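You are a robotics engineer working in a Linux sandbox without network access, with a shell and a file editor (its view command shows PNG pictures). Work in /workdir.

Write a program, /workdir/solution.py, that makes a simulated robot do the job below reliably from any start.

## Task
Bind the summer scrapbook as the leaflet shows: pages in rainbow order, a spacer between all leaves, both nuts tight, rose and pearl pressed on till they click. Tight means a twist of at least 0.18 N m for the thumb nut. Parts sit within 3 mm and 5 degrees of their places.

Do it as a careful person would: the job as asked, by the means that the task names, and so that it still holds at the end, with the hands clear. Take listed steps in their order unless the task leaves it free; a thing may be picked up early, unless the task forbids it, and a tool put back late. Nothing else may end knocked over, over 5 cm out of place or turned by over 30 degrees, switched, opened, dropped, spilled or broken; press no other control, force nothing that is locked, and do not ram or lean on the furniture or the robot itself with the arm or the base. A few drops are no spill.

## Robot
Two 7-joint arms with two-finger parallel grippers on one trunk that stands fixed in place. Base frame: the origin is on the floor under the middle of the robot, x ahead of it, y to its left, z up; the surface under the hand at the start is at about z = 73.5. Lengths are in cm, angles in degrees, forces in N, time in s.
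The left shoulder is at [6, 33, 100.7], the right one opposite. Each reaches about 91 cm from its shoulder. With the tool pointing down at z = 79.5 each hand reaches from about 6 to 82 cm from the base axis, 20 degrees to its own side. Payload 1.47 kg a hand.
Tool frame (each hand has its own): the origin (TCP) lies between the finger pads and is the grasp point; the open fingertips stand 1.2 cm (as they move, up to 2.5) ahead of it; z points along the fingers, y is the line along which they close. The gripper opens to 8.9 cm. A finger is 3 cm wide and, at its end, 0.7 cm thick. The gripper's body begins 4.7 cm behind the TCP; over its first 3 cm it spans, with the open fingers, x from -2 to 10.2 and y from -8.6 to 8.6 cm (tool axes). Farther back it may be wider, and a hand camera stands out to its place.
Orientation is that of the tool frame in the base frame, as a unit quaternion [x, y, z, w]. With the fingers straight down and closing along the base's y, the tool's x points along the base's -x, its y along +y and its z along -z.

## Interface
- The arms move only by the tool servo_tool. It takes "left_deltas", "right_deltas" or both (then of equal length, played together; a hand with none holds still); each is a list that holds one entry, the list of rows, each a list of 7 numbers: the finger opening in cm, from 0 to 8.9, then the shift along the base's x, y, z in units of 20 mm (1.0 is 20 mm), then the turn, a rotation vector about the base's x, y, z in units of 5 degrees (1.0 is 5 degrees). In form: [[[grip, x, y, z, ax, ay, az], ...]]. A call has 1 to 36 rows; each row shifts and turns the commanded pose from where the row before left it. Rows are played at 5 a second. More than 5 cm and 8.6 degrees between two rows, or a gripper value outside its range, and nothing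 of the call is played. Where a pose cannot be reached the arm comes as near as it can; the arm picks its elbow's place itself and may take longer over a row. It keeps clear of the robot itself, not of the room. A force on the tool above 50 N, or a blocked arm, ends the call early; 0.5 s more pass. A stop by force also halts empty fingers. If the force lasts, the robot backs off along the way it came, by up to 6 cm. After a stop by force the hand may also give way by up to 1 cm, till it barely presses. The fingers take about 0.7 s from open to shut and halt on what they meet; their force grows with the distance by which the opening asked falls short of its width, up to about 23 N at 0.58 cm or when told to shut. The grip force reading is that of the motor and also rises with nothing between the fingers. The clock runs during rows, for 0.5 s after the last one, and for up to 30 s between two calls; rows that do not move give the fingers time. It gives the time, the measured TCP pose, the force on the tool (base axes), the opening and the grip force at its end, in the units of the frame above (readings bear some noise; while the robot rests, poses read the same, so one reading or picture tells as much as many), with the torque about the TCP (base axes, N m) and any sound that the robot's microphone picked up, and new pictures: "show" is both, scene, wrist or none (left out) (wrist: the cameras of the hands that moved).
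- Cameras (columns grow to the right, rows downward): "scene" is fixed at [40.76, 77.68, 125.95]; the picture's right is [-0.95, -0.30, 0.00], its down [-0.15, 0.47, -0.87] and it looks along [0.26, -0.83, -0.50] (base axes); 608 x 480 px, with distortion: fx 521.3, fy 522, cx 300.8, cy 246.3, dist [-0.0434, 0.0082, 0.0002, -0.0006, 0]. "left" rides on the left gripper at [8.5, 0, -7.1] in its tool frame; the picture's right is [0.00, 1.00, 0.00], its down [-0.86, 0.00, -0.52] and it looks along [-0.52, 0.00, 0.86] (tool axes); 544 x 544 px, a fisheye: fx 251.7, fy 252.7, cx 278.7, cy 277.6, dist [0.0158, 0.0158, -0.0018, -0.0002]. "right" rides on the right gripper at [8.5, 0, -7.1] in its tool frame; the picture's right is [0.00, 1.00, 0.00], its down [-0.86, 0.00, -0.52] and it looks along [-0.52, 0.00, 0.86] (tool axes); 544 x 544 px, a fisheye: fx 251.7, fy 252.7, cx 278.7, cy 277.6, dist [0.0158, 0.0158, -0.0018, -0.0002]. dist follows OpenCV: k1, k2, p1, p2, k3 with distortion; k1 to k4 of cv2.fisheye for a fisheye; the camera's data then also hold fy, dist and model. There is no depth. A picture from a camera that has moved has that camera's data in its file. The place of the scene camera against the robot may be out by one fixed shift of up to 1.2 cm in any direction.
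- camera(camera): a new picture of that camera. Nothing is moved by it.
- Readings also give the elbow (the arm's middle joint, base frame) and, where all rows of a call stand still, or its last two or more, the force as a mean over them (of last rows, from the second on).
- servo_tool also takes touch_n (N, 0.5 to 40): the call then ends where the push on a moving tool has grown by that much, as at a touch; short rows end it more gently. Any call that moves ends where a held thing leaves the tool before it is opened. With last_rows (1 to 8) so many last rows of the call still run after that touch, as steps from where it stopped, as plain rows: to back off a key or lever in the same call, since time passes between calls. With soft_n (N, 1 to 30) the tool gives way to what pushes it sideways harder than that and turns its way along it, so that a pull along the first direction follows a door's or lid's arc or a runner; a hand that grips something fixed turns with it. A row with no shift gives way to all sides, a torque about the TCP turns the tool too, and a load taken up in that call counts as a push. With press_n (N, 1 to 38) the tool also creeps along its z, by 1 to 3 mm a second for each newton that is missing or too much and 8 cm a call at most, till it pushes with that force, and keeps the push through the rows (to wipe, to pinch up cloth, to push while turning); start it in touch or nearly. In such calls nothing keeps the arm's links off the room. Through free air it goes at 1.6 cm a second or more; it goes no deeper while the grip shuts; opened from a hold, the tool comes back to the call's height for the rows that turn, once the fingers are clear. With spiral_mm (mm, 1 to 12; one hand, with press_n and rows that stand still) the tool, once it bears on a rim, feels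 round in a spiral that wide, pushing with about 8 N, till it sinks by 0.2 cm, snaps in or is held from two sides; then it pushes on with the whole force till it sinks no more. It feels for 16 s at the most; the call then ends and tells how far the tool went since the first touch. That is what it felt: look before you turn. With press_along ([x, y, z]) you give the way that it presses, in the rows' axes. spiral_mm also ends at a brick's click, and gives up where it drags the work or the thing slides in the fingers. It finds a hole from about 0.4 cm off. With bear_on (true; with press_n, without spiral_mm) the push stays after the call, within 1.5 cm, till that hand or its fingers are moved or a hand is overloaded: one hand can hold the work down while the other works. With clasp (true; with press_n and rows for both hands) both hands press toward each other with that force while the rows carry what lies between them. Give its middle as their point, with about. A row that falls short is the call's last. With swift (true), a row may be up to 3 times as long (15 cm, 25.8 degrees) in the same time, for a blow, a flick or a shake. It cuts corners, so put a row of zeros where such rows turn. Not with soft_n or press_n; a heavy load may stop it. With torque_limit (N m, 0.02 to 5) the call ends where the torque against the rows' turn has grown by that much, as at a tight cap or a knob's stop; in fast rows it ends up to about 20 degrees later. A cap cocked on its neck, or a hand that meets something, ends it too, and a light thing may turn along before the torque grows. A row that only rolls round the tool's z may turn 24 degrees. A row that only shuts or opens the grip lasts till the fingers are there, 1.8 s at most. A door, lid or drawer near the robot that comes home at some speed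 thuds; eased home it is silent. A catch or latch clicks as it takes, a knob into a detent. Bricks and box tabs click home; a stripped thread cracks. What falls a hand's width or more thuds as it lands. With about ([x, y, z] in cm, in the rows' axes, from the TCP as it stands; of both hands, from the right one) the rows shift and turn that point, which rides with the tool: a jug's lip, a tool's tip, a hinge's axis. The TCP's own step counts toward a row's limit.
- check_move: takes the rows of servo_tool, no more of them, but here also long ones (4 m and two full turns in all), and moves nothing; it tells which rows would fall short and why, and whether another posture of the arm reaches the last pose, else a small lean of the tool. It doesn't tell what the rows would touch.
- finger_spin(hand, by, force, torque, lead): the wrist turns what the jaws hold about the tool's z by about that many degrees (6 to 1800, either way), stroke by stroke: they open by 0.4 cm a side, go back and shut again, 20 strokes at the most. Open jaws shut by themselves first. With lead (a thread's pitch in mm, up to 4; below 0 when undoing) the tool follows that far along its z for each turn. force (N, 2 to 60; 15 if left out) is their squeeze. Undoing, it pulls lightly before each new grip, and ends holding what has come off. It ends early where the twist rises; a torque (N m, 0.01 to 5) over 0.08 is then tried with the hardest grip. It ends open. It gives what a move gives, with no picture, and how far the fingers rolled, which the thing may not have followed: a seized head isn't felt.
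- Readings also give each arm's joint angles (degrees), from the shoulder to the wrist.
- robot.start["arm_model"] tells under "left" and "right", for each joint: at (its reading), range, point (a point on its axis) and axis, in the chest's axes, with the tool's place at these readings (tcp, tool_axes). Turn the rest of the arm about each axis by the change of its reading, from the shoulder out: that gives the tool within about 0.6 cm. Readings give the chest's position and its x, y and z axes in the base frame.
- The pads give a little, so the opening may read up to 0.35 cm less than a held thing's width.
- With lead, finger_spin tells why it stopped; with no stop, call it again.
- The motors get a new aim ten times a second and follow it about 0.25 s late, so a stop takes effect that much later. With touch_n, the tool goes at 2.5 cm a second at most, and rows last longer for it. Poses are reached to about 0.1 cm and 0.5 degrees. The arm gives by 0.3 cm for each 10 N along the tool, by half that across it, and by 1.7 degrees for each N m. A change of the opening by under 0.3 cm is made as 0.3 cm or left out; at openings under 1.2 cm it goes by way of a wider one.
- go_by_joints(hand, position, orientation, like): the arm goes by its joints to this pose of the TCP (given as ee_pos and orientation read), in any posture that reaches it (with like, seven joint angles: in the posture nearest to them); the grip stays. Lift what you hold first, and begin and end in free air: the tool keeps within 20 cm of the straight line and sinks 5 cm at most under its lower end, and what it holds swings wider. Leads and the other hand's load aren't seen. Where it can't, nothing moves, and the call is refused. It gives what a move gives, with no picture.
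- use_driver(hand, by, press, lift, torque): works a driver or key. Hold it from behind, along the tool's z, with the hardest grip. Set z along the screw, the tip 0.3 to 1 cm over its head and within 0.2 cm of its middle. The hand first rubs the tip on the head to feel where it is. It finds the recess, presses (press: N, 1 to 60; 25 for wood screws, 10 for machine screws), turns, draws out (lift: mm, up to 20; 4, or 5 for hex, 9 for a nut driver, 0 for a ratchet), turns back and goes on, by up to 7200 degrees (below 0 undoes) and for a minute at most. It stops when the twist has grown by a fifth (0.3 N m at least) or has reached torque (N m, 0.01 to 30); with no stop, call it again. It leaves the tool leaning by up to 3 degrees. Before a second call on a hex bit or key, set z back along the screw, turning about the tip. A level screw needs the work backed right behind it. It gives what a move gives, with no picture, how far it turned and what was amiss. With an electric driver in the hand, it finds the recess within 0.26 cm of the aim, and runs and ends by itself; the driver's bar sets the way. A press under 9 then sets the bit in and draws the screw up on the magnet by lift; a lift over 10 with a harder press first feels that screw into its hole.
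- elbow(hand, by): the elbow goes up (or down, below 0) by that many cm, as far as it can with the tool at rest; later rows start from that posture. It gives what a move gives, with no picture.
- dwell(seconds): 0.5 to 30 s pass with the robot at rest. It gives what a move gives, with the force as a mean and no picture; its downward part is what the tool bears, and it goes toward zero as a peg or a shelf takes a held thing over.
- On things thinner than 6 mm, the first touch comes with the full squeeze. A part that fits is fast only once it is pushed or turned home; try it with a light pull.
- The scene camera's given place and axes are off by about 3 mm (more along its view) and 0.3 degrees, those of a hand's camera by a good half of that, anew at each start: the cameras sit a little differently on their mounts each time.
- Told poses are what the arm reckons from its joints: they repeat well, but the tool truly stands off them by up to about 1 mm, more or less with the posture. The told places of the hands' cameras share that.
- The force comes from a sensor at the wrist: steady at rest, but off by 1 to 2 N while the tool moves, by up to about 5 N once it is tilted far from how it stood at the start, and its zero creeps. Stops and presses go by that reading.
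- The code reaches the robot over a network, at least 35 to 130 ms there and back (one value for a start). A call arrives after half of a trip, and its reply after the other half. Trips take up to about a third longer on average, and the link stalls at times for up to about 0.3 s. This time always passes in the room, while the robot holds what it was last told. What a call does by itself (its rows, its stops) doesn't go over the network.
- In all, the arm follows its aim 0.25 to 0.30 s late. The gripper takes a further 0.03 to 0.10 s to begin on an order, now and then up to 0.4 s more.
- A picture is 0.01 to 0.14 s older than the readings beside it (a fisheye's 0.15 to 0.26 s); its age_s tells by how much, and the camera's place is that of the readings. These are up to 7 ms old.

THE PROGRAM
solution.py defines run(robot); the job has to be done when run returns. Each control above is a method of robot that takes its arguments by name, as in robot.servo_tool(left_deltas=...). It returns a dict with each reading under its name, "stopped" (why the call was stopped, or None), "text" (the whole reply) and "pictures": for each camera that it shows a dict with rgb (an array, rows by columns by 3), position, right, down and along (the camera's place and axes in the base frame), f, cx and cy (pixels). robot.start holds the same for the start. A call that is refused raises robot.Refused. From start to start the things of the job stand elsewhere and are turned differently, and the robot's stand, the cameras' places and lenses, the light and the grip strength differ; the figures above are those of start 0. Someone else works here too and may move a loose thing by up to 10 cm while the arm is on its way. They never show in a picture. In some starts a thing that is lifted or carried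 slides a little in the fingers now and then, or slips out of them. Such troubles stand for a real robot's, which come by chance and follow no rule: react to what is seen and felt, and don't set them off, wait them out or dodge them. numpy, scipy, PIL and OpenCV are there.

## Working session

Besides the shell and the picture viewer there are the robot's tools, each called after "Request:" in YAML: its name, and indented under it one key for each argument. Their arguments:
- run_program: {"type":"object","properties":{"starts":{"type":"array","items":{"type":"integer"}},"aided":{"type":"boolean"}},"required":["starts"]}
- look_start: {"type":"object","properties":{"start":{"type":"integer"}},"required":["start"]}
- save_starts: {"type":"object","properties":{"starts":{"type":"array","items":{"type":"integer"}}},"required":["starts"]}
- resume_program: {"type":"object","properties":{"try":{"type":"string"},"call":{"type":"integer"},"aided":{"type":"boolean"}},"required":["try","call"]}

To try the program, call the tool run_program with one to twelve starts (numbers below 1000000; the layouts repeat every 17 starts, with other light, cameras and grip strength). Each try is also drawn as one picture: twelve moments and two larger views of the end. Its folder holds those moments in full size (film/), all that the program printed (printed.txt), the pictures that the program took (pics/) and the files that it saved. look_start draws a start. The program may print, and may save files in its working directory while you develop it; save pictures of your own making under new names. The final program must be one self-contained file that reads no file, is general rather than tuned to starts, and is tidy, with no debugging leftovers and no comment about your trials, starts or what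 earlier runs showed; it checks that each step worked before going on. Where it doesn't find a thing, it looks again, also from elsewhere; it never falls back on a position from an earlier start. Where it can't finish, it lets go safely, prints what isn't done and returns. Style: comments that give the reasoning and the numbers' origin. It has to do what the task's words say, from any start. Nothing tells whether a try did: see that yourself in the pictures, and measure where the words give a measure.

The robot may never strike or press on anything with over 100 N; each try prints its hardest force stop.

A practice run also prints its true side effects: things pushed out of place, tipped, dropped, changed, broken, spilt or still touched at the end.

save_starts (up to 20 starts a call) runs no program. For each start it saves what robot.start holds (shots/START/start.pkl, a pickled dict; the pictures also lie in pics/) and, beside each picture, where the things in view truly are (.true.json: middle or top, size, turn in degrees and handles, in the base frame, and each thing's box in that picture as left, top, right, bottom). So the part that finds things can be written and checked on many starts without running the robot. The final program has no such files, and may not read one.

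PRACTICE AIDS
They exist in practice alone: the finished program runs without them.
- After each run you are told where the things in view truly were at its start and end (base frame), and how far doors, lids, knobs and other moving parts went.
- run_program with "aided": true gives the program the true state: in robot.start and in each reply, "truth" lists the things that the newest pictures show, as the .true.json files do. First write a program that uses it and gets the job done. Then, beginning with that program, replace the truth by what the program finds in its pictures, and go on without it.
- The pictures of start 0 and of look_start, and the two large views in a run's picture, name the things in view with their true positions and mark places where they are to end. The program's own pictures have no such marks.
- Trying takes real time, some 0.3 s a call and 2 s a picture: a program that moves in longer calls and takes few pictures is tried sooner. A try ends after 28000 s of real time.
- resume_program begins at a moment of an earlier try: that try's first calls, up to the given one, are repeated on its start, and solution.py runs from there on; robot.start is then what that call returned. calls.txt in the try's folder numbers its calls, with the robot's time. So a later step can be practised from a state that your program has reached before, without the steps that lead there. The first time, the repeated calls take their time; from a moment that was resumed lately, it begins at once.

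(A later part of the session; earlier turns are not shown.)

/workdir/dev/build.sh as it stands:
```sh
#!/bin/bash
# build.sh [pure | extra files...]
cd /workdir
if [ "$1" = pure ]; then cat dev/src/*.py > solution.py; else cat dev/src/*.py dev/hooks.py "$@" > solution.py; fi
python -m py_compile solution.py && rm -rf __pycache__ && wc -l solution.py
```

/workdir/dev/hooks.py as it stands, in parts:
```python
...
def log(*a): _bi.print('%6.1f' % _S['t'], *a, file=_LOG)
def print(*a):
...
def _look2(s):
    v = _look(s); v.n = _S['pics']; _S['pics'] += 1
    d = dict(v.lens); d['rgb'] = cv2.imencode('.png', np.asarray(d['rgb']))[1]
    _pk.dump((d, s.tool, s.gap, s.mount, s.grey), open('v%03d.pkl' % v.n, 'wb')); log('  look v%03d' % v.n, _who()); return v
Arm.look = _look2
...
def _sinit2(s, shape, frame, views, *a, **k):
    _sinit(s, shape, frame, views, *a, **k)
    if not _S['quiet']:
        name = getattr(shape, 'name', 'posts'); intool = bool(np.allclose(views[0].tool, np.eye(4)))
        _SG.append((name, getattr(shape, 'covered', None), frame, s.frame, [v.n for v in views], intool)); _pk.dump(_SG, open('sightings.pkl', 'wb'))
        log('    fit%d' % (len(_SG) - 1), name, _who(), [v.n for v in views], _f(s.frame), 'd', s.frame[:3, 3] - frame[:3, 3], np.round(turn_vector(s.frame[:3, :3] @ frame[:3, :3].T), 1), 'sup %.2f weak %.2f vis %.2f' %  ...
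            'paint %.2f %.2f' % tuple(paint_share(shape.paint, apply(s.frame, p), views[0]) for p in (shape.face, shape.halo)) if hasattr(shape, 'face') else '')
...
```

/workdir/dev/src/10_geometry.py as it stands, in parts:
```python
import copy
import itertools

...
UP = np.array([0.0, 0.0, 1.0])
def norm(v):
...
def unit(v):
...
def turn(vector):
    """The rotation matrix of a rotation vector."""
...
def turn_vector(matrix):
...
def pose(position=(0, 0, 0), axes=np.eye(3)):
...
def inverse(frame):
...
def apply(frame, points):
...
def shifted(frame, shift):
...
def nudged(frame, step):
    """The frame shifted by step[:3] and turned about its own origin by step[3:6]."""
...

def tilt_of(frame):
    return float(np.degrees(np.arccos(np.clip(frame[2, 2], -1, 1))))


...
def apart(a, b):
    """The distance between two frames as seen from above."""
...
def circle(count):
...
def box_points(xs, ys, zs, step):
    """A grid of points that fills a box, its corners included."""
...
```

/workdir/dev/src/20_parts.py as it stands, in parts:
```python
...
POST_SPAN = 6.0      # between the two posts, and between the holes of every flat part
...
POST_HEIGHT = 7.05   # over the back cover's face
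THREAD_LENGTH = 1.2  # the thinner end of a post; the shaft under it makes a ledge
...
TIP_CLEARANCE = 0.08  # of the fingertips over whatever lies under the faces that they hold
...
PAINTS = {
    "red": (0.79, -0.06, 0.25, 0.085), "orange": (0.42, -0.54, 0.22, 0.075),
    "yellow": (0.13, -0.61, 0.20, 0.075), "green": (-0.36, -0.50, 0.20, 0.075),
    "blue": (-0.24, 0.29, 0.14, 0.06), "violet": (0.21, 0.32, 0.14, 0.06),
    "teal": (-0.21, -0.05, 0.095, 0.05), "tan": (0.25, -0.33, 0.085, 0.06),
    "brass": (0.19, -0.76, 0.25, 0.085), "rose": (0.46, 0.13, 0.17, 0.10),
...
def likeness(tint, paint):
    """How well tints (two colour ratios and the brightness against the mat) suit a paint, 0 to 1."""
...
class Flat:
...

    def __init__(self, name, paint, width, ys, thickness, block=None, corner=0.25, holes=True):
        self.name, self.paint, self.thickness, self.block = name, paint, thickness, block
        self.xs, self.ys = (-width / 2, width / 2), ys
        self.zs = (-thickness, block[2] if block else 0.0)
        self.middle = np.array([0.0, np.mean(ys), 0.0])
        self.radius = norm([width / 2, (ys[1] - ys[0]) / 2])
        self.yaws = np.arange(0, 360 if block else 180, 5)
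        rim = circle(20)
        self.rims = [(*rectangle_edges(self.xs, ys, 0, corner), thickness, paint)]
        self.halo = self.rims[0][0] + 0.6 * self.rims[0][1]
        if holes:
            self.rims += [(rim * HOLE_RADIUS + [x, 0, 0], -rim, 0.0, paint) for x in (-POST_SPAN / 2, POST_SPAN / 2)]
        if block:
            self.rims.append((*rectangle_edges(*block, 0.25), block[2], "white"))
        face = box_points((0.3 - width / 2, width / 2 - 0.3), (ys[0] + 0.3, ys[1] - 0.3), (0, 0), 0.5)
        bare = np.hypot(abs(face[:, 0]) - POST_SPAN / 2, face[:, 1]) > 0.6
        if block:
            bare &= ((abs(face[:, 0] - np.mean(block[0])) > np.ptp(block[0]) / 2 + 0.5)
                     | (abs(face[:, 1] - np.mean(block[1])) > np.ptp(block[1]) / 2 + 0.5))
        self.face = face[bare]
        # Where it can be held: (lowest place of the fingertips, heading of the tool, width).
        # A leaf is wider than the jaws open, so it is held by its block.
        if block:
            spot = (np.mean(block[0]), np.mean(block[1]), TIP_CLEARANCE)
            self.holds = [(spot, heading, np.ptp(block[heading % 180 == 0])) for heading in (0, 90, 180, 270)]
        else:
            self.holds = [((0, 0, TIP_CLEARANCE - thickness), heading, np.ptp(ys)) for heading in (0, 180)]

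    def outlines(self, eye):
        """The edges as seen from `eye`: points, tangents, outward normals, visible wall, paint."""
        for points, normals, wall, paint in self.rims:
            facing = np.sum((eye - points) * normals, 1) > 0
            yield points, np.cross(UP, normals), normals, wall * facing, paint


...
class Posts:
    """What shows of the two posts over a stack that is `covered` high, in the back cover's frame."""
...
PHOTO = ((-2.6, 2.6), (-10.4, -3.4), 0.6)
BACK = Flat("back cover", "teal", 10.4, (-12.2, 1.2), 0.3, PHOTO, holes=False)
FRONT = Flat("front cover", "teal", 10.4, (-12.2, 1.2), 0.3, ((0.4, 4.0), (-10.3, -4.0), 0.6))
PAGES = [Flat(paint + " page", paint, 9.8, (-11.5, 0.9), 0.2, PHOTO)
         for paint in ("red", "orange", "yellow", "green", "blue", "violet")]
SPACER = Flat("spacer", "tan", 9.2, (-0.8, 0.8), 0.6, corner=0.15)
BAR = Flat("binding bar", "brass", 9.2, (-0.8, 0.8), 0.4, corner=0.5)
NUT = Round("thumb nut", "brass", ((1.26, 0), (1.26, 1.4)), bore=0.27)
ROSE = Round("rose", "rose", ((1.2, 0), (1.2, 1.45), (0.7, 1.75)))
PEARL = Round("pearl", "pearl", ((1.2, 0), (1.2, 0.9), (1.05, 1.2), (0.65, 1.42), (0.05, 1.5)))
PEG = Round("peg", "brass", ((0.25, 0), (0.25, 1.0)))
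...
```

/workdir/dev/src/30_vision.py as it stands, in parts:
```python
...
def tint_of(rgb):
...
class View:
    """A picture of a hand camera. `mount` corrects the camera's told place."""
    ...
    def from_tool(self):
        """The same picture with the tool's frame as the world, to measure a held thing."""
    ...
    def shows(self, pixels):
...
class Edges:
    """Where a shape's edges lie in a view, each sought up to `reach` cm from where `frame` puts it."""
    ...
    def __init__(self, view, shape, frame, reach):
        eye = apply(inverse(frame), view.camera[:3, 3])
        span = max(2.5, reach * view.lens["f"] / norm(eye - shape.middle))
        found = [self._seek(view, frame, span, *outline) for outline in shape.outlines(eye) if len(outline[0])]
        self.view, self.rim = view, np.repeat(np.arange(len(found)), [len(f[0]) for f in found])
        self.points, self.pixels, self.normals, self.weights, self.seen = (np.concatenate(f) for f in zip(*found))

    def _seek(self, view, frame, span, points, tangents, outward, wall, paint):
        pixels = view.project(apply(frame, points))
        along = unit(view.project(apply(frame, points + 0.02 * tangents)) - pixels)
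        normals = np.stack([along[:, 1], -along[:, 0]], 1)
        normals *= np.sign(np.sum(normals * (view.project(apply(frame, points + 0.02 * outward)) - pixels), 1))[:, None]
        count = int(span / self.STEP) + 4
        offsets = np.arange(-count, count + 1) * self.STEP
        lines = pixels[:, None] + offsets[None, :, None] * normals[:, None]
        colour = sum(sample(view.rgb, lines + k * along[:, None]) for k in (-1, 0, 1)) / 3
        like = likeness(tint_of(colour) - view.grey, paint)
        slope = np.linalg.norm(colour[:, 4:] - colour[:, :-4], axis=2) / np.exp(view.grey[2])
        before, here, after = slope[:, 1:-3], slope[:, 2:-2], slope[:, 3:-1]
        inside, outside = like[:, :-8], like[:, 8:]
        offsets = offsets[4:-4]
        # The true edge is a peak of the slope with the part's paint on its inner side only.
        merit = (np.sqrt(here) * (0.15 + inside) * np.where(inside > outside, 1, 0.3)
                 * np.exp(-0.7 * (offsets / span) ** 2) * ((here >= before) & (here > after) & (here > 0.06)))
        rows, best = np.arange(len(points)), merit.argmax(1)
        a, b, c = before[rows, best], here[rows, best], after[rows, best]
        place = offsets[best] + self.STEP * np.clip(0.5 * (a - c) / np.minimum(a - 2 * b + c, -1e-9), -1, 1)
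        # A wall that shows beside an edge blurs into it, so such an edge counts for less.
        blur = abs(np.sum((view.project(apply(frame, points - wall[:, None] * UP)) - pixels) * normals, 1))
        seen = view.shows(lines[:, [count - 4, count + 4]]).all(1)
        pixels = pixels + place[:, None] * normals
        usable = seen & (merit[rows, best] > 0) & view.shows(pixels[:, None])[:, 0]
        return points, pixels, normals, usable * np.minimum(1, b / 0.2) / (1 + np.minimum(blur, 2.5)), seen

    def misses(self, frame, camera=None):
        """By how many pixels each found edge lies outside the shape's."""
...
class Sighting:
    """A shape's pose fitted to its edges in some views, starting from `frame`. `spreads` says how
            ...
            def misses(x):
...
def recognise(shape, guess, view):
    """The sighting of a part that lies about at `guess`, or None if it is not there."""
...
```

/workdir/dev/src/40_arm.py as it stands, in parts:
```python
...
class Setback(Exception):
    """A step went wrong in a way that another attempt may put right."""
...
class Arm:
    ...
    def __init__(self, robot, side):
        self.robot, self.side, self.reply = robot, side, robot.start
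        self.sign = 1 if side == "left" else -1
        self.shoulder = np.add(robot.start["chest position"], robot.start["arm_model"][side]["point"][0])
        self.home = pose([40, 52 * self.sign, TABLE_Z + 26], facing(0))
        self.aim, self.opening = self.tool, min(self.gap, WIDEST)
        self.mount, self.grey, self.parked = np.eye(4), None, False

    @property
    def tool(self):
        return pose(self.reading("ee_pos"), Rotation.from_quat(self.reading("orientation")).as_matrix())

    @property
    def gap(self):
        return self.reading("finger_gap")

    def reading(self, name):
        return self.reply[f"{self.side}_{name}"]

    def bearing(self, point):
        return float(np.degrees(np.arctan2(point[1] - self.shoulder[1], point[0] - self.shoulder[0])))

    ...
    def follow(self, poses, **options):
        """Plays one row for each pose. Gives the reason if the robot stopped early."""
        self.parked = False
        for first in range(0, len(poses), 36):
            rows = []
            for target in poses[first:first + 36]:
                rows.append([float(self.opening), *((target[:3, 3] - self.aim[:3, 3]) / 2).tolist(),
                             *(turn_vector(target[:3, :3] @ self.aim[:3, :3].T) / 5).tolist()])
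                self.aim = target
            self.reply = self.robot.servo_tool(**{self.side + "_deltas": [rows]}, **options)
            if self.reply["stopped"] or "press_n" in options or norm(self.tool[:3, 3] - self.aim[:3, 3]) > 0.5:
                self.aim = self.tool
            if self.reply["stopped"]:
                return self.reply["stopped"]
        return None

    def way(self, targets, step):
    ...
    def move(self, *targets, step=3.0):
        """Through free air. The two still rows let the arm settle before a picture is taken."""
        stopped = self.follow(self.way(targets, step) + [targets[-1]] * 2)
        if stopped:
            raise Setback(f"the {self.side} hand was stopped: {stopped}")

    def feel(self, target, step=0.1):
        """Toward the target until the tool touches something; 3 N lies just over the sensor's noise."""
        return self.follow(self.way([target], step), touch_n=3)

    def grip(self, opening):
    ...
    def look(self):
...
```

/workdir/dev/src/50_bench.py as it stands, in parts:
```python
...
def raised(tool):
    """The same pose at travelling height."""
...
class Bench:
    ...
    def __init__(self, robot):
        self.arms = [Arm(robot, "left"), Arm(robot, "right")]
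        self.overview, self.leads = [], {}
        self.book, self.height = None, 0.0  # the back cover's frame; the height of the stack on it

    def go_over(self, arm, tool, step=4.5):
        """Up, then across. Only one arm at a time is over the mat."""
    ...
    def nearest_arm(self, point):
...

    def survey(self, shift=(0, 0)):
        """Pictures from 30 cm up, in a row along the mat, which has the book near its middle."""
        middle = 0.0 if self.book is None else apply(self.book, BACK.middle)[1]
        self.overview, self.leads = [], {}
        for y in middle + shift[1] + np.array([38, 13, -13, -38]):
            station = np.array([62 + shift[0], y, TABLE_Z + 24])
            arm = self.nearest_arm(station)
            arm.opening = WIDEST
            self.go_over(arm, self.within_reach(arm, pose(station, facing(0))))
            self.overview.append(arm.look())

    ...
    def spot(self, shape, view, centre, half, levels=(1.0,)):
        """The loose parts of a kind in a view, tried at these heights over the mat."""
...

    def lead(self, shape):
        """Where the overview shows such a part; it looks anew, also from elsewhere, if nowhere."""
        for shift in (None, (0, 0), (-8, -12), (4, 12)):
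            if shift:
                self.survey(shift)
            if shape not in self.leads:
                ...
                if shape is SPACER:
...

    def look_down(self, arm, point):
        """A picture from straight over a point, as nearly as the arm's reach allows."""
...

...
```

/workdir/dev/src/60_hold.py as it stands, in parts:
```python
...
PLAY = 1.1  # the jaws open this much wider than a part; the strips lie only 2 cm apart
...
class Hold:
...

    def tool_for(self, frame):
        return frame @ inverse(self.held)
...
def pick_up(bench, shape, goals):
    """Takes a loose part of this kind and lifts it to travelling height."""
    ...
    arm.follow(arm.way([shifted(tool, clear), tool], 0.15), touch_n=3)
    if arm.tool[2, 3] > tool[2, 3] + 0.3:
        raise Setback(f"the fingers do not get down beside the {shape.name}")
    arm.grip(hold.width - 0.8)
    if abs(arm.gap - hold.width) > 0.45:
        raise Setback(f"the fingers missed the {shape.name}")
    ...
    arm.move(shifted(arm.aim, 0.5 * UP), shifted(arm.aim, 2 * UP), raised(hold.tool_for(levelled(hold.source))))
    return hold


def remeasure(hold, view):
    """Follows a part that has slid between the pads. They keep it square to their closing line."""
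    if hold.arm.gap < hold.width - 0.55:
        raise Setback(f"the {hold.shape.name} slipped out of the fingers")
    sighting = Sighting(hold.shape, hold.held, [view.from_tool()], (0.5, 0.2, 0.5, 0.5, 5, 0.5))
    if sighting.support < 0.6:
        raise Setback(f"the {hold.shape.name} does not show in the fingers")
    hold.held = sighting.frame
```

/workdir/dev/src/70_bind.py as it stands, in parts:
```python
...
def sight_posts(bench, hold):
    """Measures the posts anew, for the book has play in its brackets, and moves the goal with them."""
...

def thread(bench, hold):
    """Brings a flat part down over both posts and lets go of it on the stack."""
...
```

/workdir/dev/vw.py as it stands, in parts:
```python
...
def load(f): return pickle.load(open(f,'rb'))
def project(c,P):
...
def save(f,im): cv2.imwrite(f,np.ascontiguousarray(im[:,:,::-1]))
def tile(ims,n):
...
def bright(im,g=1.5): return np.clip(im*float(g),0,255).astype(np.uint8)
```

View /workdir/runs/012_start10/film.png

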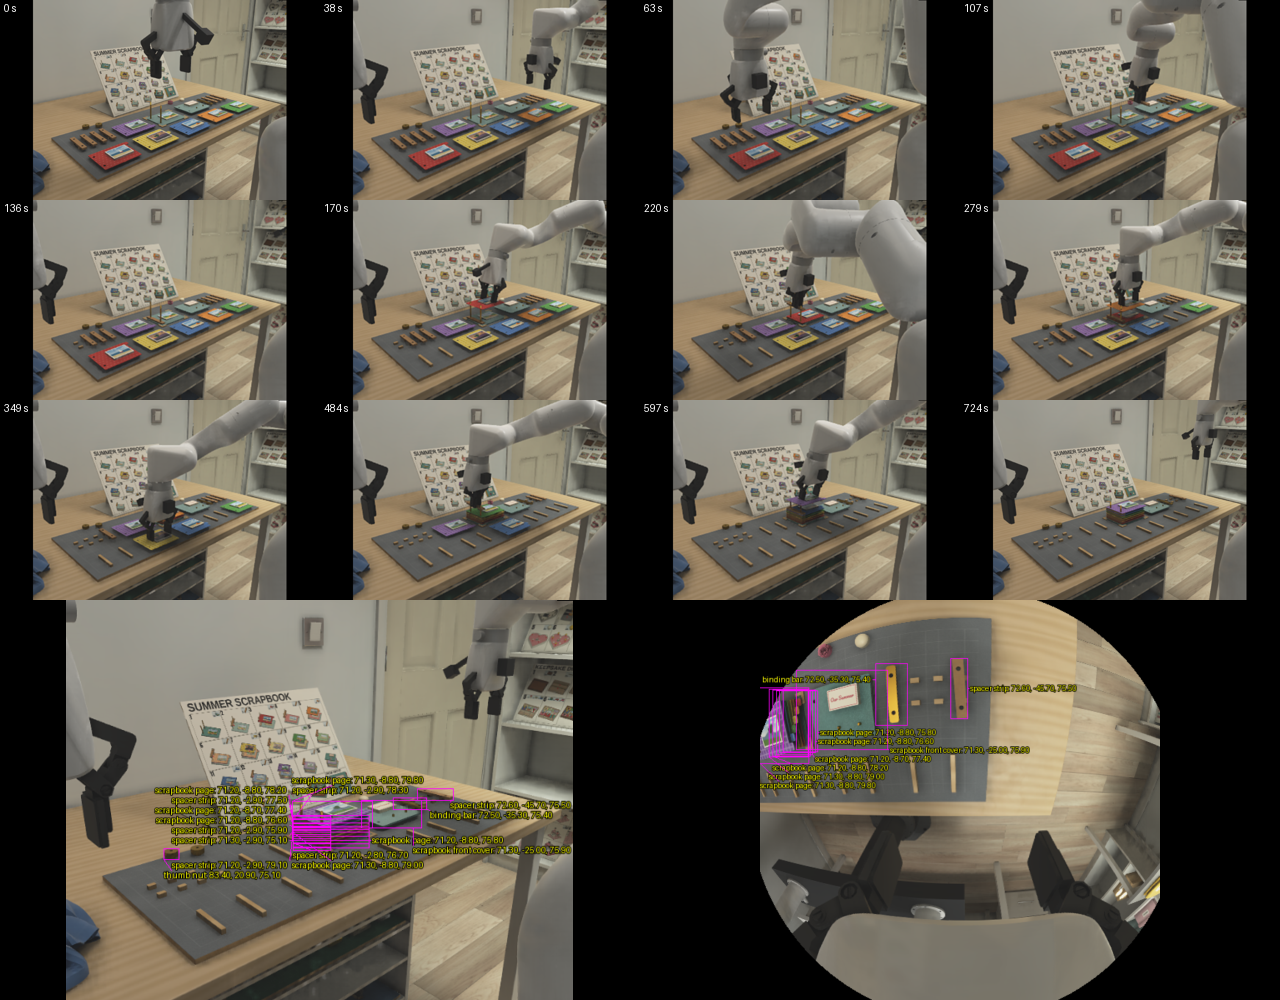

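```bash
cd /workdir/runs && grep -E "#40[678] |#42[78] " 012_start10/log.txt | cut -c1-330; grep -h "grip<pick_up" 012_start1*/log.txt | sed -E 's/rv\[.* e\[/e[/' | cut -c8-150
```

```text
 656.8 #407 R pick_up<bind  [ 72.32 -46.13  78.02] rv[-0.1 -2.6] yaw 0.7 e[-0.04 -0.02  0.07][-0.1  0.4  0.6] F [-0.7, 0.2, 0.2] Tz 0.01 gap 2.67 0.0   
 658.4 #408 R grip<pick_up  [ 72.37 -46.18  78.35] rv[-0.1 -2.6] yaw 0.7 e[ 0.01 -0.07  0.4 ][-0.1  0.4  0.6] F [-0.5, 0.3, 1.1] Tz 0.0 gap 0.76 0.0 STOP stopped in row 2 (right hand): the held thing left the tool; the commanded pose is now the measured one  
 702.1 #427 R pick_up<bind  [ 72.49 -45.85  78.09] rv[ 0.2 -2.6] yaw 4.9 e[ 0.04 -0.03  0.14][-0.   0.4  0.3] F [-0.6, -0.2, 0.3] Tz 0.0 gap 2.67 0.0   
 703.7 #428 R grip<pick_up  [ 72.53 -45.88  78.35] rv[ 0.2 -2.6] yaw 4.9 e[ 0.08 -0.06  0.4 ][-0.   0.4  0.3] F [-0.8, 0.0, 1.9] Tz -0.01 gap 0.8 0.0 STOP stopped in row 2 (right hand): the held thing left the tool; the commanded pose is now the measured one  
#43 L grip<pick_up  [67.29 39.13 77.88] e[-0.16  0.06  0.09][-0.2  0.1  0.1] F [-0.3, 0.3, -0.1] Tz 0.01 gap 1.59 20.9   
#66 L grip<pick_up  [53.42 32.57 77.4 ] e[-0.01  0.    0.01][ 0.1 -0.2  0.3] F [-1.8, 0.7, 3.3] Tz -0.02 gap 6.99 27.4   
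#86 L grip<pick_up  [67.38 35.42 77.72] e[-0.07 -0.05 -0.01][0.3 0.1 0.2] F [-0.1, -0.2, -0.1] Tz 0.0 gap 1.59 20.0   
#126 R grip<pick_up  [ 53.5  -16.6   77.43] e[ 0.04 -0.07  0.06][ 0.3 -0.  -0.3] F [0.2, 0.1, -0.1] Tz -0.01 gap 6.99 28.0   
#154 L grip<pick_up  [67.37 31.84 77.71] e[-0.04 -0.07 -0.06][0.2 0.  0. ] F [-0.1, -0.4, -0.1] Tz 0.0 gap 1.59 20.4   
#174 L grip<pick_up  [53.4  16.61 77.48] e[-0.04 -0.02  0.11][ 0.2 -0.2  0.1] F [-0.1, 0.0, 0.1] Tz 0.0 gap 6.99 27.3   
#194 L grip<pick_up  [67.35 28.17 77.94] e[-0.09 -0.11  0.09][ 0.5 -0.2 -0. ] F [-0.2, -0.3, -0.1] Tz 0.0 gap 1.59 20.8   
#222 R grip<pick_up  [ 53.36 -32.51  77.35] e[-0.05 -0.   -0.07][ 0.   0.3 -0. ] F [0.3, 0.1, -0.2] Tz -0.02 gap 6.99 27.5   
#243 R grip<pick_up  [ 53.35 -32.52  77.35] e[ 0.02 -0.03 -0.07][-0.1 -0.  -0.1] F [0.3, 0.3, 0.1] Tz -0.01 gap 6.99 27.7   
#269 R grip<pick_up  [ 66.58 -28.95  77.79] e[-0.01  0.07  0.01][-0.1  0.1  0.2] F [0.3, 0.1, 0.1] Tz -0.01 gap 1.59 20.1   
#293 R grip<pick_up  [53.    0.18 77.36] e[ 0.02 -0.01 -0.01][-0.1 -0.   0.2] F [0.5, 0.0, 1.2] Tz -0.04 gap 6.99 27.1   
#47 L grip<pick_up  [72.05 29.12 77.9 ] e[0.   0.05 0.01][ 0.4 -0.1 -0.3] F [0.1, -0.6, 0.2] Tz 0.03 gap 1.6 20.9   
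#75 R grip<pick_up  [58.62 21.99 78.16] e[ 0.14  0.13 -0.04][-0.1  0.2 -0.1] F [0.1, 0.2, 0.2] Tz -0.01 gap 5.19 27.3   
#109 L grip<pick_up  [71.34 25.55 78.08] e[-0.03  0.07  0.12][-0.  -0.2  0.2] F [-0.4, -0.1, 0.5] Tz 0.01 gap 1.6 20.5   
#134 R grip<pick_up  [ 58.45 -26.47  77.49] e[-0.03  0.01  0.04][-0.1  0.2  0. ] F [-0.3, 0.2, 0.2] Tz 0.0 gap 7.0 27.2   
#171 L grip<pick_up  [71.95 21.85 77.76] e[-0.09 -0.04 -0.13][ 0.  -0.1 -0.1] F [-0.4, 0.2, 0.7] Tz -0.01 gap 1.6 21.7   
#196 R grip<pick_up  [58.57  6.59 77.57] e[0.09 0.04 0.05][ 0.1  0.2 -0.2] F [-0.5, 0.0, 0.0] Tz 0.01 gap 7.0 27.7   
#221 L grip<pick_up  [72.09 18.31 78.1 ] e[0.04 0.03 0.19][-0.1  0.1  0. ] F [-0.1, -0.8, 1.4] Tz 0.03 gap 1.6 20.8   
#243 R grip<pick_up  [ 58.53 -42.44  77.43] e[ 0.03  0.01 -0.05][-0.1 -0.1  0.2] F [-0.7, 0.1, 0.5] Tz 0.01 gap 7.0 27.5   
#265 R grip<pick_up  [ 72.36 -38.85  77.76] e[ 0.02  0.07 -0.17][ 0.2 -0.2  0. ] F [-0.2, 0.3, 0.5] Tz -0.01 gap 1.6 20.3   
#306 R grip<pick_up  [58.04 -9.95 77.5 ] e[ 0.03 -0.03  0.03][ 0.2 -0.3  0.2] F [-0.3, 0.1, 0.4] Tz 0.01 gap 7.0 27.6   
#332 R grip<pick_up  [ 72.39 -42.56  77.82] e[ 0.02 -0.04 -0.12][0.1 0.3 0. ] F [-0.2, 0.2, 0.5] Tz 0.0 gap 1.6 20.3   
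#352 R grip<pick_up  [70.75  6.47 77.98] e[-0.08 -0.07  0.08][ 0.2 -0.1 -0. ] F [-0.2, 0.5, 0.4] Tz -0.02 gap 7.0 27.5   
#408 R grip<pick_up  [ 72.37 -46.18  78.35] e[ 0.01 -0.07  0.4 ][-0.1  0.4  0.6] F [-0.5, 0.3, 1.1] Tz 0.0 gap 0.76 0.0 STOP stopped in row 2 (
#428 R grip<pick_up  [ 72.53 -45.88  78.35] e[ 0.08 -0.06  0.4 ][-0.   0.4  0.3] F [-0.8, 0.0, 1.9] Tz -0.01 gap 0.8 0.0 STOP stopped in row 2 
```

```bash
cd /workdir/dev && cat > rp.py <<'E'
import glob,time,sys,pickle,functools
for f in sorted(glob.glob('/workdir/dev/src/*.py')): exec(compile(open(f).read(),f,'exec'))
import vw
np.set_printoptions(precision=2,suppress=True,linewidth=170)
SH={s.name:s for s in PAGES+[BACK,FRONT,SPACER,BAR,NUT,ROSE,PEARL,PEG]}
def RD(r): return glob.glob('/workdir/runs/'+r)[0]+'/'
@functools.lru_cache(40)
def V(r,n):
    d,tool,gap,mount,grey=pickle.load(open(RD(r)+'v%03d.pkl'%n,'rb')); d['rgb']=cv2.imdecode(d['rgb'],1); v=View(d,tool,gap,mount,grey); v.n=n; return v
@functools.lru_cache(40)
def SG(r): return pickle.load(open(RD(r)+'sightings.pkl','rb'))
def S(r,i):
    name,cov,f0,f1,vs,intool=SG(r)[i]
    return (Posts(cov) if name=='posts' else SH[name]),f0,f1,[V(r,n).from_tool() if intool else V(r,n) for n in vs]
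def draw(view,items,size=420,margin=1.25,gain=1.2):
    P=np.vstack([view.project(apply(f,Edges(view,s,f,.05).points)) for s,f in items]); P=np.clip(P,0,543)
    c=(P.max(0)+P.min(0))/2; h=max(np.ptp(P,axis=0).max()/2*margin,20); k=size/2/h
    M=np.array([[k,0,size/2-k*c[0]],[0,k,size/2-k*c[1]]]); im=vw.bright(cv2.warpAffine(np.asarray(view.lens['rgb']),M,(size,size),flags=cv2.INTER_CUBIC),gain)
    for shape,frame in items:
        e=Edges(view,shape,frame,0.05); m=e.misses(frame)
        for p,mm,w,sn in zip(view.project(apply(frame,e.points)),m,e.weights,e.seen):
            cv2.circle(im,tuple(np.rint(M@[*p,1]).astype(int)),1,(0,0,255) if not sn else (0,255,0) if w>0 and abs(mm)<1.3 else (255,0,0),-1)
    return im
def show(r,ids,n=3,out='a',**k):
    ims=[]
    for i in ids:
        rr,i=i if isinstance(i,tuple) else (r,i)
        sh,f0,f1,vs=S(rr,i); im=draw(vs[-1],[(sh,f1)],**k); cv2.putText(im,str(i),(5,18),0,.6,(255,255,0)); ims.append(im)
    vw.save('/workdir/tmp/%s.png'%out,vw.tile(ims,n))
def pics(r,ns,n=2,out='a'): vw.save('/workdir/tmp/%s.png'%out,vw.tile([np.asarray(V(r,i).lens['rgb']) for i in ns],n))
E
python -c "
exec(open('rp.py').read())
show('012_start1',[32,82,23,44,28,('012_start10',9)])"
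```

```text
(no output)
```

View /workdir/tmp/a.png

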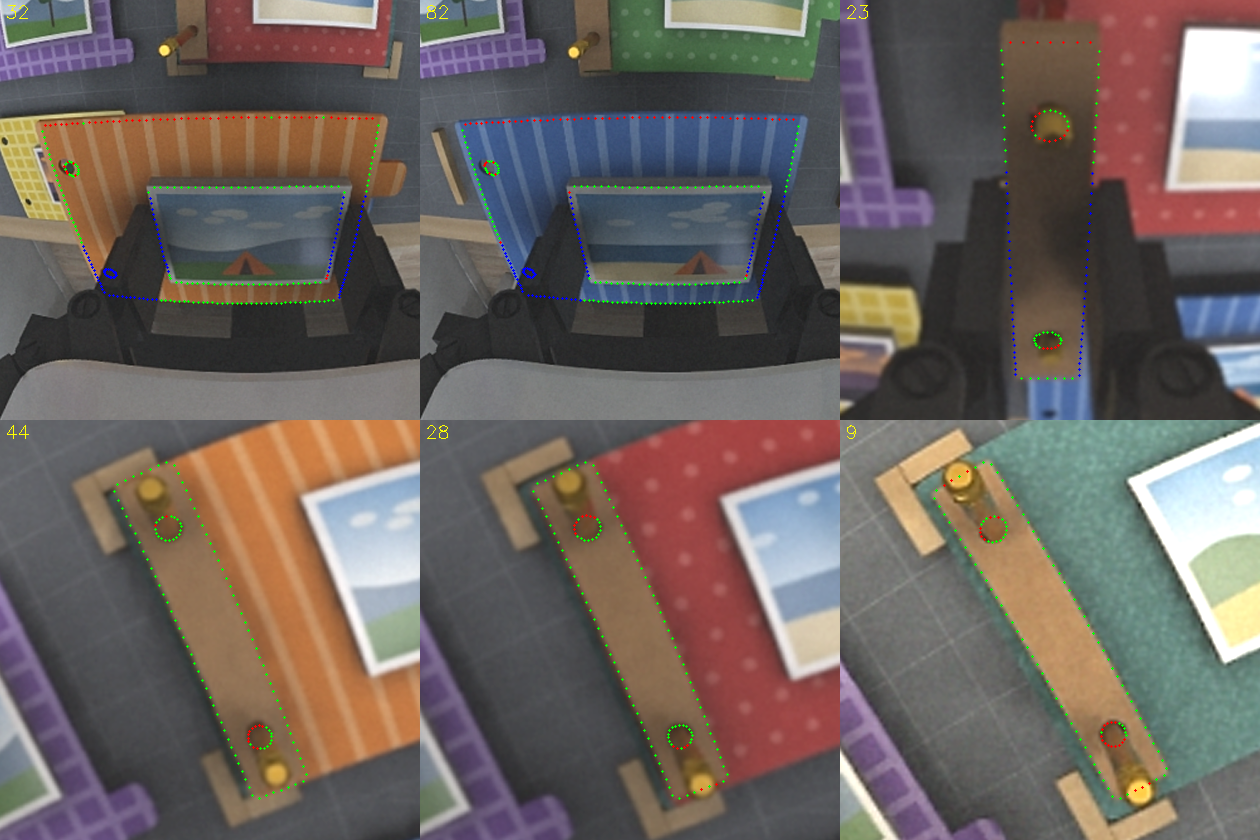

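```bash
cd /workdir/dev && python - <<'E'
def sub(f,a,b):
    s=open('src/'+f).read(); assert s.count(a)==1,(f,a,s.count(a)); open('src/'+f,'w').write(s.replace(a,b))
sub('30_vision.py','''        found = [self._seek(view, frame, span, *outline) for outline in shape.outlines(eye) if len(outline[0])]
''','''        # A block's white border has a second edge 3 mm inside, so it serves only for the fine fit.
        found = [self._seek(view, frame, span, *outline) for outline in shape.outlines(eye)
                 if len(outline[0]) and (reach < 0.13 or outline[-1] != "white")]
''')
sub('20_parts.py','''    def outlines(self, eye):
        """The edges as seen''','''    def on_posts(self):
        """The same part without its holes, which the posts hide."""
        part = copy.copy(self)
        part.rims = self.rims[:1] + self.rims[3:]
        return part

    def outlines(self, eye):
        """The edges as seen''')
sub('20_parts.py','''        if holes:
            self.rims +=''','''        self.rims +=''')
sub('20_parts.py',', holes=True)',')')
sub('20_parts.py','PHOTO, holes=False)','PHOTO).on_posts()')
sub('20_parts.py','''            self.holds = [((0, 0, TIP_CLEARANCE - thickness), heading''','''            # The rounded fingertips ride over a strip unless they reach to its underside.
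            self.holds = [((0, 0, -0.62), heading''')
sub('40_arm.py','''            if self.reply["stopped"]:
                return self.reply["stopped"]
''','''            if self.reply["stopped"]:
                return self.reply["stopped"]
''')
sub('40_arm.py','''            raise Setback(f"the {self.side} hand was stopped: {stopped}")
''','''            raise Setback(f"the {self.side} hand was stopped: {stopped}")
        # Part of the miss is chance and part is a lasting offset, which this takes out by degrees.
        self.aim = nudged(self.aim, 0.5 * difference(self.aim, self.tool))
''')
sub('10_geometry.py','''def tilt_of(frame):''','''def difference(a, b):
    """The step that nudges frame a to frame b."""
    return np.append(b[:3, 3] - a[:3, 3], turn_vector(b[:3, :3] @ a[:3, :3].T))


def tilt_of(frame):''')
E
cat > t6.py <<'E'
exec(open('rp.py').read())
for r in ('012_start1','012_start10'):
  for i,(name,cov,f0,f1,vs,intool) in enumerate(SG(r)):
    if intool and SG(r)[i+1][0]=='posts':
        sh,f0,f1,v=S(r,i); v2=S(r,i+2)[3]; out=[]
        for vv in (v,v2):
            g=Sighting(sh,f0,vv,(0.3,0.2,0.3,0.2,0.2,0.3),0.25); out.append('%s %.2f'%(difference(f0,g.frame),g.support))
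        g2=Sighting(sh,f0,v2,(1,0.2,1,0.5,8,0.5),.8)
        print(name[:6],*out,'| %s %.2f'%(difference(g.frame,g2.frame)[[0,2,4]],g2.support))
# post height
for r,ns in (('012_start1',[9,10,12,13,14,17,20,21]),('012_start10',[14,4,5,7,8])):
    vs=[V(r,n) for n in ns]; m=inverse(V(r,14).told)@V(r,14).camera
    for v in vs: v.camera=v.told@m
    b=Sighting(BACK,SG(r)[0][3],vs,BACK.spreads); p=Sighting(Posts(1),b.frame,vs,(.5,.5,.5,.01,.01,1),.3); print(b.frame[:3,3],p.frame[:3,3],p.support)
E
python t6.py
```

```text
spacer [-0.02 -0.05 -0.04  0.   -0.01 -0.19] 1.00 [-0.03 -0.04 -0.01  0.    0.05 -0.2 ] 1.00 | [ 0.05 -0.06  0.5 ] 1.00
red pa [ 0.05  0.01 -0.12  0.02 -0.1  -0.12] 0.97 [ 0.07  0.04 -0.05  0.06  0.09 -0.  ] 0.86 | [ 0.   -0.    0.11] 0.84
spacer [ 0.02  0.04 -0.09  0.   -0.02 -0.2 ] 1.00 [ 0.01  0.05 -0.09  0.    0.02 -0.21] 1.00 | [ 0.04 -0.04  0.33] 1.00
orange [-0.21 -0.08  0.17 -0.04 -0.38  0.14] 0.69 [ 0.02  0.07 -0.09  0.18 -0.07 -0.07] 0.94 | [-0.22  0.33 -2.19] 0.77
spacer [ 0.05  0.1  -0.03  0.   -0.02 -0.03] 1.00 [ 0.06  0.07 -0.07  0.    0.   -0.07] 0.96 | [ 0.01 -0.01  0.08] 0.96
yellow [ 0.03  0.03 -0.11  0.13 -0.1  -0.2 ] 1.00 [ 0.01  0.01 -0.14  0.13  0.02 -0.1 ] 1.00 | [ 0.   -0.01 -0.04] 1.00
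spacer [-0.01  0.11  0.06  0.   -0.01  0.02] 1.00 [-0.03  0.11  0.11  0.    0.05 -0.04] 0.97 | [ 0.04 -0.05  0.39] 0.97
green  [-0.01  0.08 -0.02  0.02 -0.09 -0.08] 0.93 [ 0.02  0.06  0.01 -0.04 -0.03  0.06] 0.97 | [ 0.    0.   -0.02] 0.96
spacer [ 0.03 -0.04 -0.09  0.    0.06 -0.08] 1.00 [ 0.03 -0.04 -0.09  0.01  0.07 -0.14] 0.97 | [ 0.05 -0.07  0.67] 0.99
blue p [-0.06  0.06 -0.02  0.05 -0.17 -0.31] 0.97 [-0.06  0.   -0.    0.03 -0.11 -0.28] 0.87 | [-0.19  0.33 -2.05] 0.67Traceback (most recent call last):
  File "/workdir/dev/t6.py", line 4, in <module>
    if intool and SG(r)[i+1][0]=='posts':
                  ~~~~~^^^^^
IndexError: list index out of range
```

```bash
cd /workdir/dev && cat >> rp.py <<'E'
def found(view,shape,frame,reach,size=640):
    e=Edges(view,shape,frame,reach); P=np.clip(view.project(apply(frame,e.points)),0,543)
    c=(P.max(0)+P.min(0))/2; h=max(np.ptp(P,axis=0).max()/2*1.2,25); k=size/2/h
    M=np.array([[k,0,size/2-k*c[0]],[0,k,size/2-k*c[1]]]); im=vw.bright(cv2.warpAffine(np.asarray(view.lens['rgb']),M,(size,size),flags=cv2.INTER_CUBIC),1.2)
    for p,w in zip(e.pixels,e.weights):
        if w>0: cv2.circle(im,tuple(np.rint(M@[*p,1]).astype(int)),1,(0,255,0),-1)
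    return im
E
python -c "
exec(open('rp.py').read())
ims=[]
for i in (32,84):
    sh,f0,f1,v=S('012_start1',i); f0=S('012_start1',32 if i==32 else 82)[1]; ims.append(found(v[0],sh,f0,.6)[130:520])
vw.save('../tmp/a.png',np.hstack(ims))"
```

```text
(no output)
```

View /workdir/tmp/a.png

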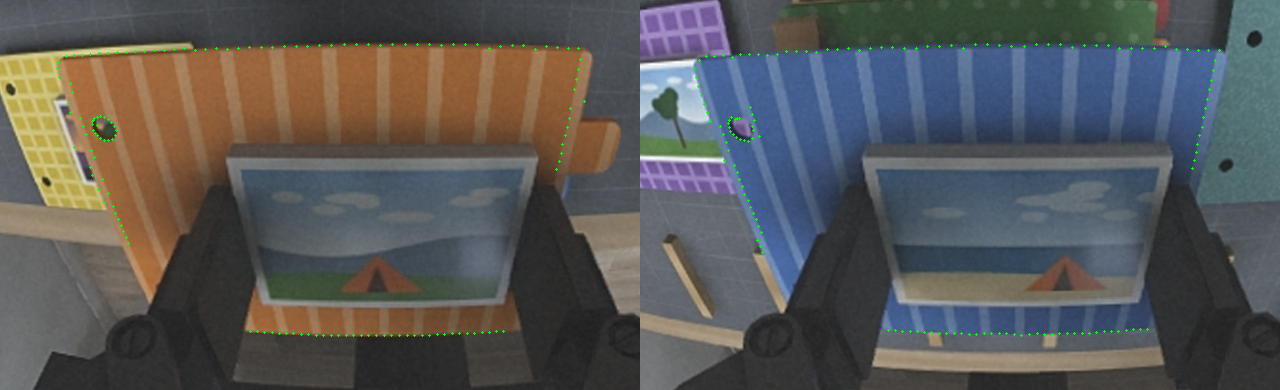

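```bash
cd /workdir/dev && cat > ed.py <<'E'
def sub(f,a,b):
    import glob; f=glob.glob('/workdir/dev/src/'+f+'*')[0] if f[0].isdigit() else '/workdir/dev/'+f
    s=open(f).read(); assert s.count(a)==1,(f,a,s.count(a)); open(f,'w').write(s.replace(a,b))
def between(f,a,b,new):
    import glob; f=glob.glob('/workdir/dev/src/'+f+'*')[0] if f[0].isdigit() else '/workdir/dev/'+f
    s=open(f).read(); i=s.index(a); j=s.index(b,i) if b else len(s); open(f,'w').write(s[:i]+new+s[j:])
E
cat > t7.py <<'E'
exec(open('rp.py').read())
import collections
rs=sys.argv[1:]; rng=np.random.default_rng(0); acc=collections.defaultdict(list); T=collections.defaultdict(list)
for r in rs:
  last=None
  for i,(name,cov,f0,f1,vs,intool) in enumerate(SG(r)):
    if name=='posts' or len(vs)>1 or (name,intool)==last: continue
    last=(name,intool)
    sh,f0,f1,v=S(r,i)
    gs=[Sighting(sh,nudged(f0,rng.normal(size=6)*[.15,.15,.15,.5,1,1]*(k>0)),v,sh.spreads) for k in range(4)]
    b=max(gs,key=lambda g:g.support); acc[name,intool]+=[(norm(g.frame[:3,3]-b.frame[:3,3])>.1,b.support) for g in gs]
    px=v[0].project(apply(b.frame,sh.face))[:,None]; t=v[0].tints(px)[v[0].shows(px)]; a=unit(PAINTS[sh.paint][:2])
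    if len(t) and b.support>.8: T[name].append(np.r_[np.percentile(t[:,:2]@a,[5,50]),np.median(t[:,:2]@[-a[1],a[0]])])
for k,v in sorted(acc.items()): v=np.array(v); print(k,len(v),'bad %.2f sup %.2f min %.2f'%(v[:,0].mean(),v[:,1].mean(),v[:,1].min()))
for k,v in T.items(): print(k,'%.2f'%norm(PAINTS[SH[k].paint][:2]),np.min(v,0),np.max(v,0))
E
python - <<'E'
from ed import *
sub('30','''        merit = (np.sqrt(here) * (0.15 + inside) * np.where(inside > outside, 1, 0.3)
''','''        merit = (np.sqrt(here) * (0.15 + inside) * np.clip(0.5 + inside - outside, 0.3, 1)
''')
sub('30','''        like = likeness(tint_of(colour) - view.grey, paint)
''','''        # The pages are patterned in their own colour at two thirds of its strength.
        tints = tint_of(colour) - view.grey
        like = np.maximum(likeness(tints, paint), likeness(1.5 * tints, paint))
''')
E
python t7.py 012_start1 012_start10
```

```text
('back cover', False) 8 bad 0.00 sup 0.97 min 0.96
('blue page', False) 12 bad 0.00 sup 0.99 min 0.96
('blue page', True) 8 bad 0.00 sup 0.97 min 0.96
('green page', False) 16 bad 0.00 sup 0.96 min 0.93
('green page', True) 8 bad 0.00 sup 0.95 min 0.94
('orange page', False) 16 bad 0.00 sup 0.97 min 0.94
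('orange page', True) 8 bad 0.00 sup 0.95 min 0.95
('red page', False) 16 bad 0.00 sup 0.96 min 0.93
('red page', True) 8 bad 0.00 sup 0.98 min 0.96
('spacer', False) 92 bad 0.11 sup 0.91 min 0.45
('spacer', True) 44 bad 0.02 sup 0.99 min 0.93
('violet page', False) 8 bad 0.00 sup 0.99 min 0.98
('violet page', True) 4 bad 0.00 sup 0.97 min 0.97
('yellow page', False) 16 bad 0.00 sup 0.96 min 0.91
('yellow page', True) 8 bad 0.00 sup 0.97 min 0.95
back cover 0.22 [ 0.23  0.25 -0.02] [ 0.24  0.26 -0.  ]
spacer 0.41 [ 0.07  0.27 -0.  ] [0.39 0.41 0.03]
red page 0.79 [ 0.08  0.74 -0.01] [0.64 0.8  0.01]
orange page 0.68 [0.09 0.64 0.01] [0.51 0.71 0.02]
yellow page 0.62 [ 0.07  0.56 -0.01] [0.47 0.61 0.  ]
green page 0.62 [ 0.09  0.55 -0.01] [0.48 0.63 0.01]
blue page 0.38 [-0.07  0.37 -0.01] [0.28 0.39 0.  ]
violet page 0.38 [ 0.27  0.34 -0.01] [ 0.29  0.38 -0.  ]
```

```bash
cd /workdir/dev && python - <<'E'
from ed import *
between('60','def remeasure',None,'''def remeasure(hold, view):
    """Follows a part that has slid between the pads. They keep it square to their closing line."""
    if not hold.firm:
        raise Setback(f"the {hold.shape.name} slipped out of the fingers")
    best = None
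    # Mostly it has not moved; a wider search has to fit clearly better to be believed.
    for reach, swing in ((0.25, 0.2), (0.6, 5), (1.2, 15)):
        sighting = Sighting(hold.shape, hold.held, [view.from_tool()], (reach, 0.2, reach, 0.3, swing, 0.3), reach)
        if best is None or sighting.support > best.support + 0.04:
            best = sighting
    if best.support < 0.6:
        raise Setback(f"the {hold.shape.name} does not show in the fingers")
    hold.held = best.frame


def release(bench):
    hold, bench.hold = bench.hold, None
    hold.arm.grip(hold.width + PLAY)
    hold.arm.move(shifted(hold.arm.aim, UP), raised(hold.arm.aim))


def set_down(bench, frame):
    """Lowers the held part at `frame` until it touches, and lets go."""
    arm, tool = bench.hold.arm, bench.hold.tool_for(frame)
    bench.go_over(arm, raised(tool), step=3)
    if not arm.feel(shifted(tool, 1.2 * UP), step=0.4):
        arm.feel(shifted(tool, -2 * UP))
    release(bench)


def let_go(bench):
    """After a setback: what the hand still holds goes back to where it came from."""
    hold = bench.hold
    if hold and hold.firm:
        with contextlib.suppress(Setback):
            set_down(bench, hold.source)
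    if hold:
        bench.lost(hold.shape, apply(hold.arm.tool @ hold.held, hold.shape.middle))
    if bench.hold:
        release(bench)


''')
sub('60','''    def tool_for(self, frame):''','''    @property
    def firm(self):
        """The jaws are asked to shut 0.8 cm past the part's width, and the pads give by 0.35 at most."""
        return abs(self.arm.gap - self.width) < 0.45

    def tool_for(self, frame):''')
sub('60','''    arm.grip(hold.width - 0.8)
    if abs(arm.gap - hold.width) > 0.45:''','''    bench.hold = hold
    arm.grip(hold.width - 0.8)
    if not hold.firm:''')
sub('60','''    if arm.tool[2, 3] > tool[2, 3] + 0.3:''','''    if arm.tool[2, 3] > tool[2, 3] + 0.4:''')
sub('10','import copy\n','import contextlib\nimport copy\n')
sub('50','''        self.overview, self.leads = [], {}
        self.book,''','''        self.overview, self.leads, self.last_held = [], {}, {}
        self.hold = None
        self.book,''')
between('50','    def lead(self','    def look_down','''    def lost(self, shape, point):
        """Notes where a part left the hand, so that it is sought there before others of its kind."""
        self.leads[shape], self.last_held[shape] = [], point

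    def lead(self, shape):
        """Where the overview shows such a part; it looks anew, also from elsewhere, if nowhere."""
        for shift in (None, (0, 0), (-8, -12), (4, 12)):
            if shift:
                self.survey(shift)
            if shape not in self.leads:
                self.leads[shape] = self.read_overview(shape, (1.0, 0.0, 2.5, 4.0, 5.5) if shift else (1.0,))
            if self.leads[shape]:
                return self.leads[shape][0]
        raise Setback(f"no {shape.name} is to be seen")

    def read_overview(self, shape, levels):
        found = [s for view in self.overview for s in self.spot(shape, view, view.camera[:3, 3] - [3, 0, 0], 23, levels)]
        leads = []
        # Look-alikes, such as the rails under the pages, reach less than half of a real part's merit.
        for sighting in sorted(found, key=lambda s: -s.merit):
            if all(apart(sighting.frame, s.frame) > 1.5 and sighting.merit > 0.55 * s.merit for s in leads):
                leads.append(sighting)
        if shape in (SPACER, NUT):
            start = self.last_held.pop(shape, self.arms[0].home[:3, 3])
            leads.sort(key=lambda s: norm(s.middle - start))
        return leads

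''')
between('70','def thread(',None,'''class Search:
    """Feels for the posts. A hole clears a post's shaft by 0.6 mm, about as much as the arm and
    the camera each err. So this weighs where the posts may truly stand: shifted by x and y, and
    turned so that each is off by a third number. Every touch rules some of that out."""

    def __init__(self, hold):
        self.hold = hold
        self.errors = box_points((-0.3, 0.3), (-0.3, 0.3), (-0.09, 0.09), 0.03)
        self.belief = (1 + np.sum((self.errors / [0.1, 0.1, 0.05]) ** 2, 1)) ** -3
        self.best = np.zeros(3)

    def tool_at(self, rise):
        x, y, skew = self.best
        return self.hold.tool_for(nudged(self.hold.goal, [x, y, rise, 0, 0, np.degrees(2 * skew / POST_SPAN)]))

    def offset(self):
        return difference(self.hold.goal, self.hold.arm.tool @ self.hold.held)

    def rise(self):
        return self.offset()[2]

    def touched(self, clearance):
        x, y, _, _, _, yaw = self.offset()
        dx, dy, skew = abs(self.errors - [x, y, np.radians(yaw) * POST_SPAN / 2]).T
        self.belief *= 1 - 0.85 * np.exp(-(np.hypot(dx, dy + skew) / clearance) ** 4)
        self.best = self.errors[self.belief.argmax()]


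def thread(bench):
    """Brings a flat part down over both posts and lets go of it on the stack."""
    hold, arm = bench.hold, bench.hold.arm
    top = POST_HEIGHT - bench.height
    past_ledge = max(top - THREAD_LENGTH - 0.4, 0.05)
    for _ in range(4):
        sight_posts(bench, hold)
        search = Search(hold)
        arm.move(raised(search.tool_at(0)), search.tool_at(top + 0.8))
        remeasure(hold, arm.look())
        for _ in range(10):
            arm.move(search.tool_at(min(search.rise() + 0.25, top + 0.35)))
            if not arm.feel(search.tool_at(past_ledge)) or search.rise() < past_ledge + 0.1:
                return lower(bench, search)
            # The rounded ends of the posts let a hole in from farther off than their shafts do.
            search.touched(0.15 if search.rise() > top - THREAD_LENGTH / 2 else 0.075)
    raise Setback(f"the {hold.shape.name} does not go down the posts")


def lower(bench, search):
    arm = bench.hold.arm
    for _ in range(3):
        if search.rise() > 0.6:
            arm.feel(search.tool_at(0.4), step=0.3)
    arm.feel(search.tool_at(-0.05))
    release(bench)


def is_seated(bench, shape):
    """Whether such a part lies flat on top of the stack, with its holes round the posts."""
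    seat = shifted(bench.book, (bench.height + shape.thickness) * UP)
    middle = apply(seat, shape.middle)
    sighting = recognise(shape.on_posts(), seat, bench.look_down(bench.arm_for(middle), middle))
    return (sighting is not None and apart(sighting.frame, seat) < 0.3
            and abs(difference(seat, sighting.frame)[2]) < 0.7 and tilt_of(sighting.frame) < 5)


def bind(bench, shape):
    for _ in range(6):
        seat = shifted(bench.book, (bench.height + shape.thickness) * UP)
        try:
            pick_up(bench, shape, [seat] if shape.block else [seat, seat @ pose(axes=turn(180 * UP))])
            thread(bench)
        except Setback as setback:
            print(setback)
            let_go(bench)
        if is_seated(bench, shape):
            bench.height += shape.thickness
            return
        print("not seated", shape.name)
    raise Setback(f"the {shape.name} is not in the book")


''')
sub('50','''    def survey(self''','''    def arm_for(self, point):
        """The arm that is over the mat already, or else the nearer one."""
        return next((arm for arm in self.arms if not arm.parked), self.nearest_arm(point))

    def survey(self''')
sub('40','''        return self.follow(self.way([target], step), touch_n=3)
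''','''        stopped = self.follow(self.way([target], step), touch_n=3)
        if stopped and "left the tool" in stopped:
            raise Setback(f"the part slipped out of the {self.side} hand")
        return bool(stopped)
''')
sub('60','''    return hold


def remeasure''','''

def remeasure''')
E
python - <<'E'
exec(open('/workdir/dev/rp.py').read().replace('import vw',''))
for r,ns in (('012_start1',[9,10,12,13,14,17,20,21]),('012_start10',[14,4,5,7,8,24,30])):
    vs=[V(r,n) for n in ns]; m=inverse(V(r,14).told)@V(r,14).camera
    for v in vs: v.camera=v.told@m
    b=Sighting(BACK,SG(r)[0][3],vs[:5],BACK.spreads); p=Sighting(Posts(1),b.frame,vs,(.5,.5,.5,.01,.01,1),.3); print(b.frame[:3,3],p.frame[:3,3],p.support)
E
./build.sh
```

```text
[66.25  7.04 74.83] [66.24  7.06 74.79] 0.9396195202646815
[71.28 -3.06 74.83] [71.27 -3.08 74.88] 0.8434197886647454
1201 solution.py
```

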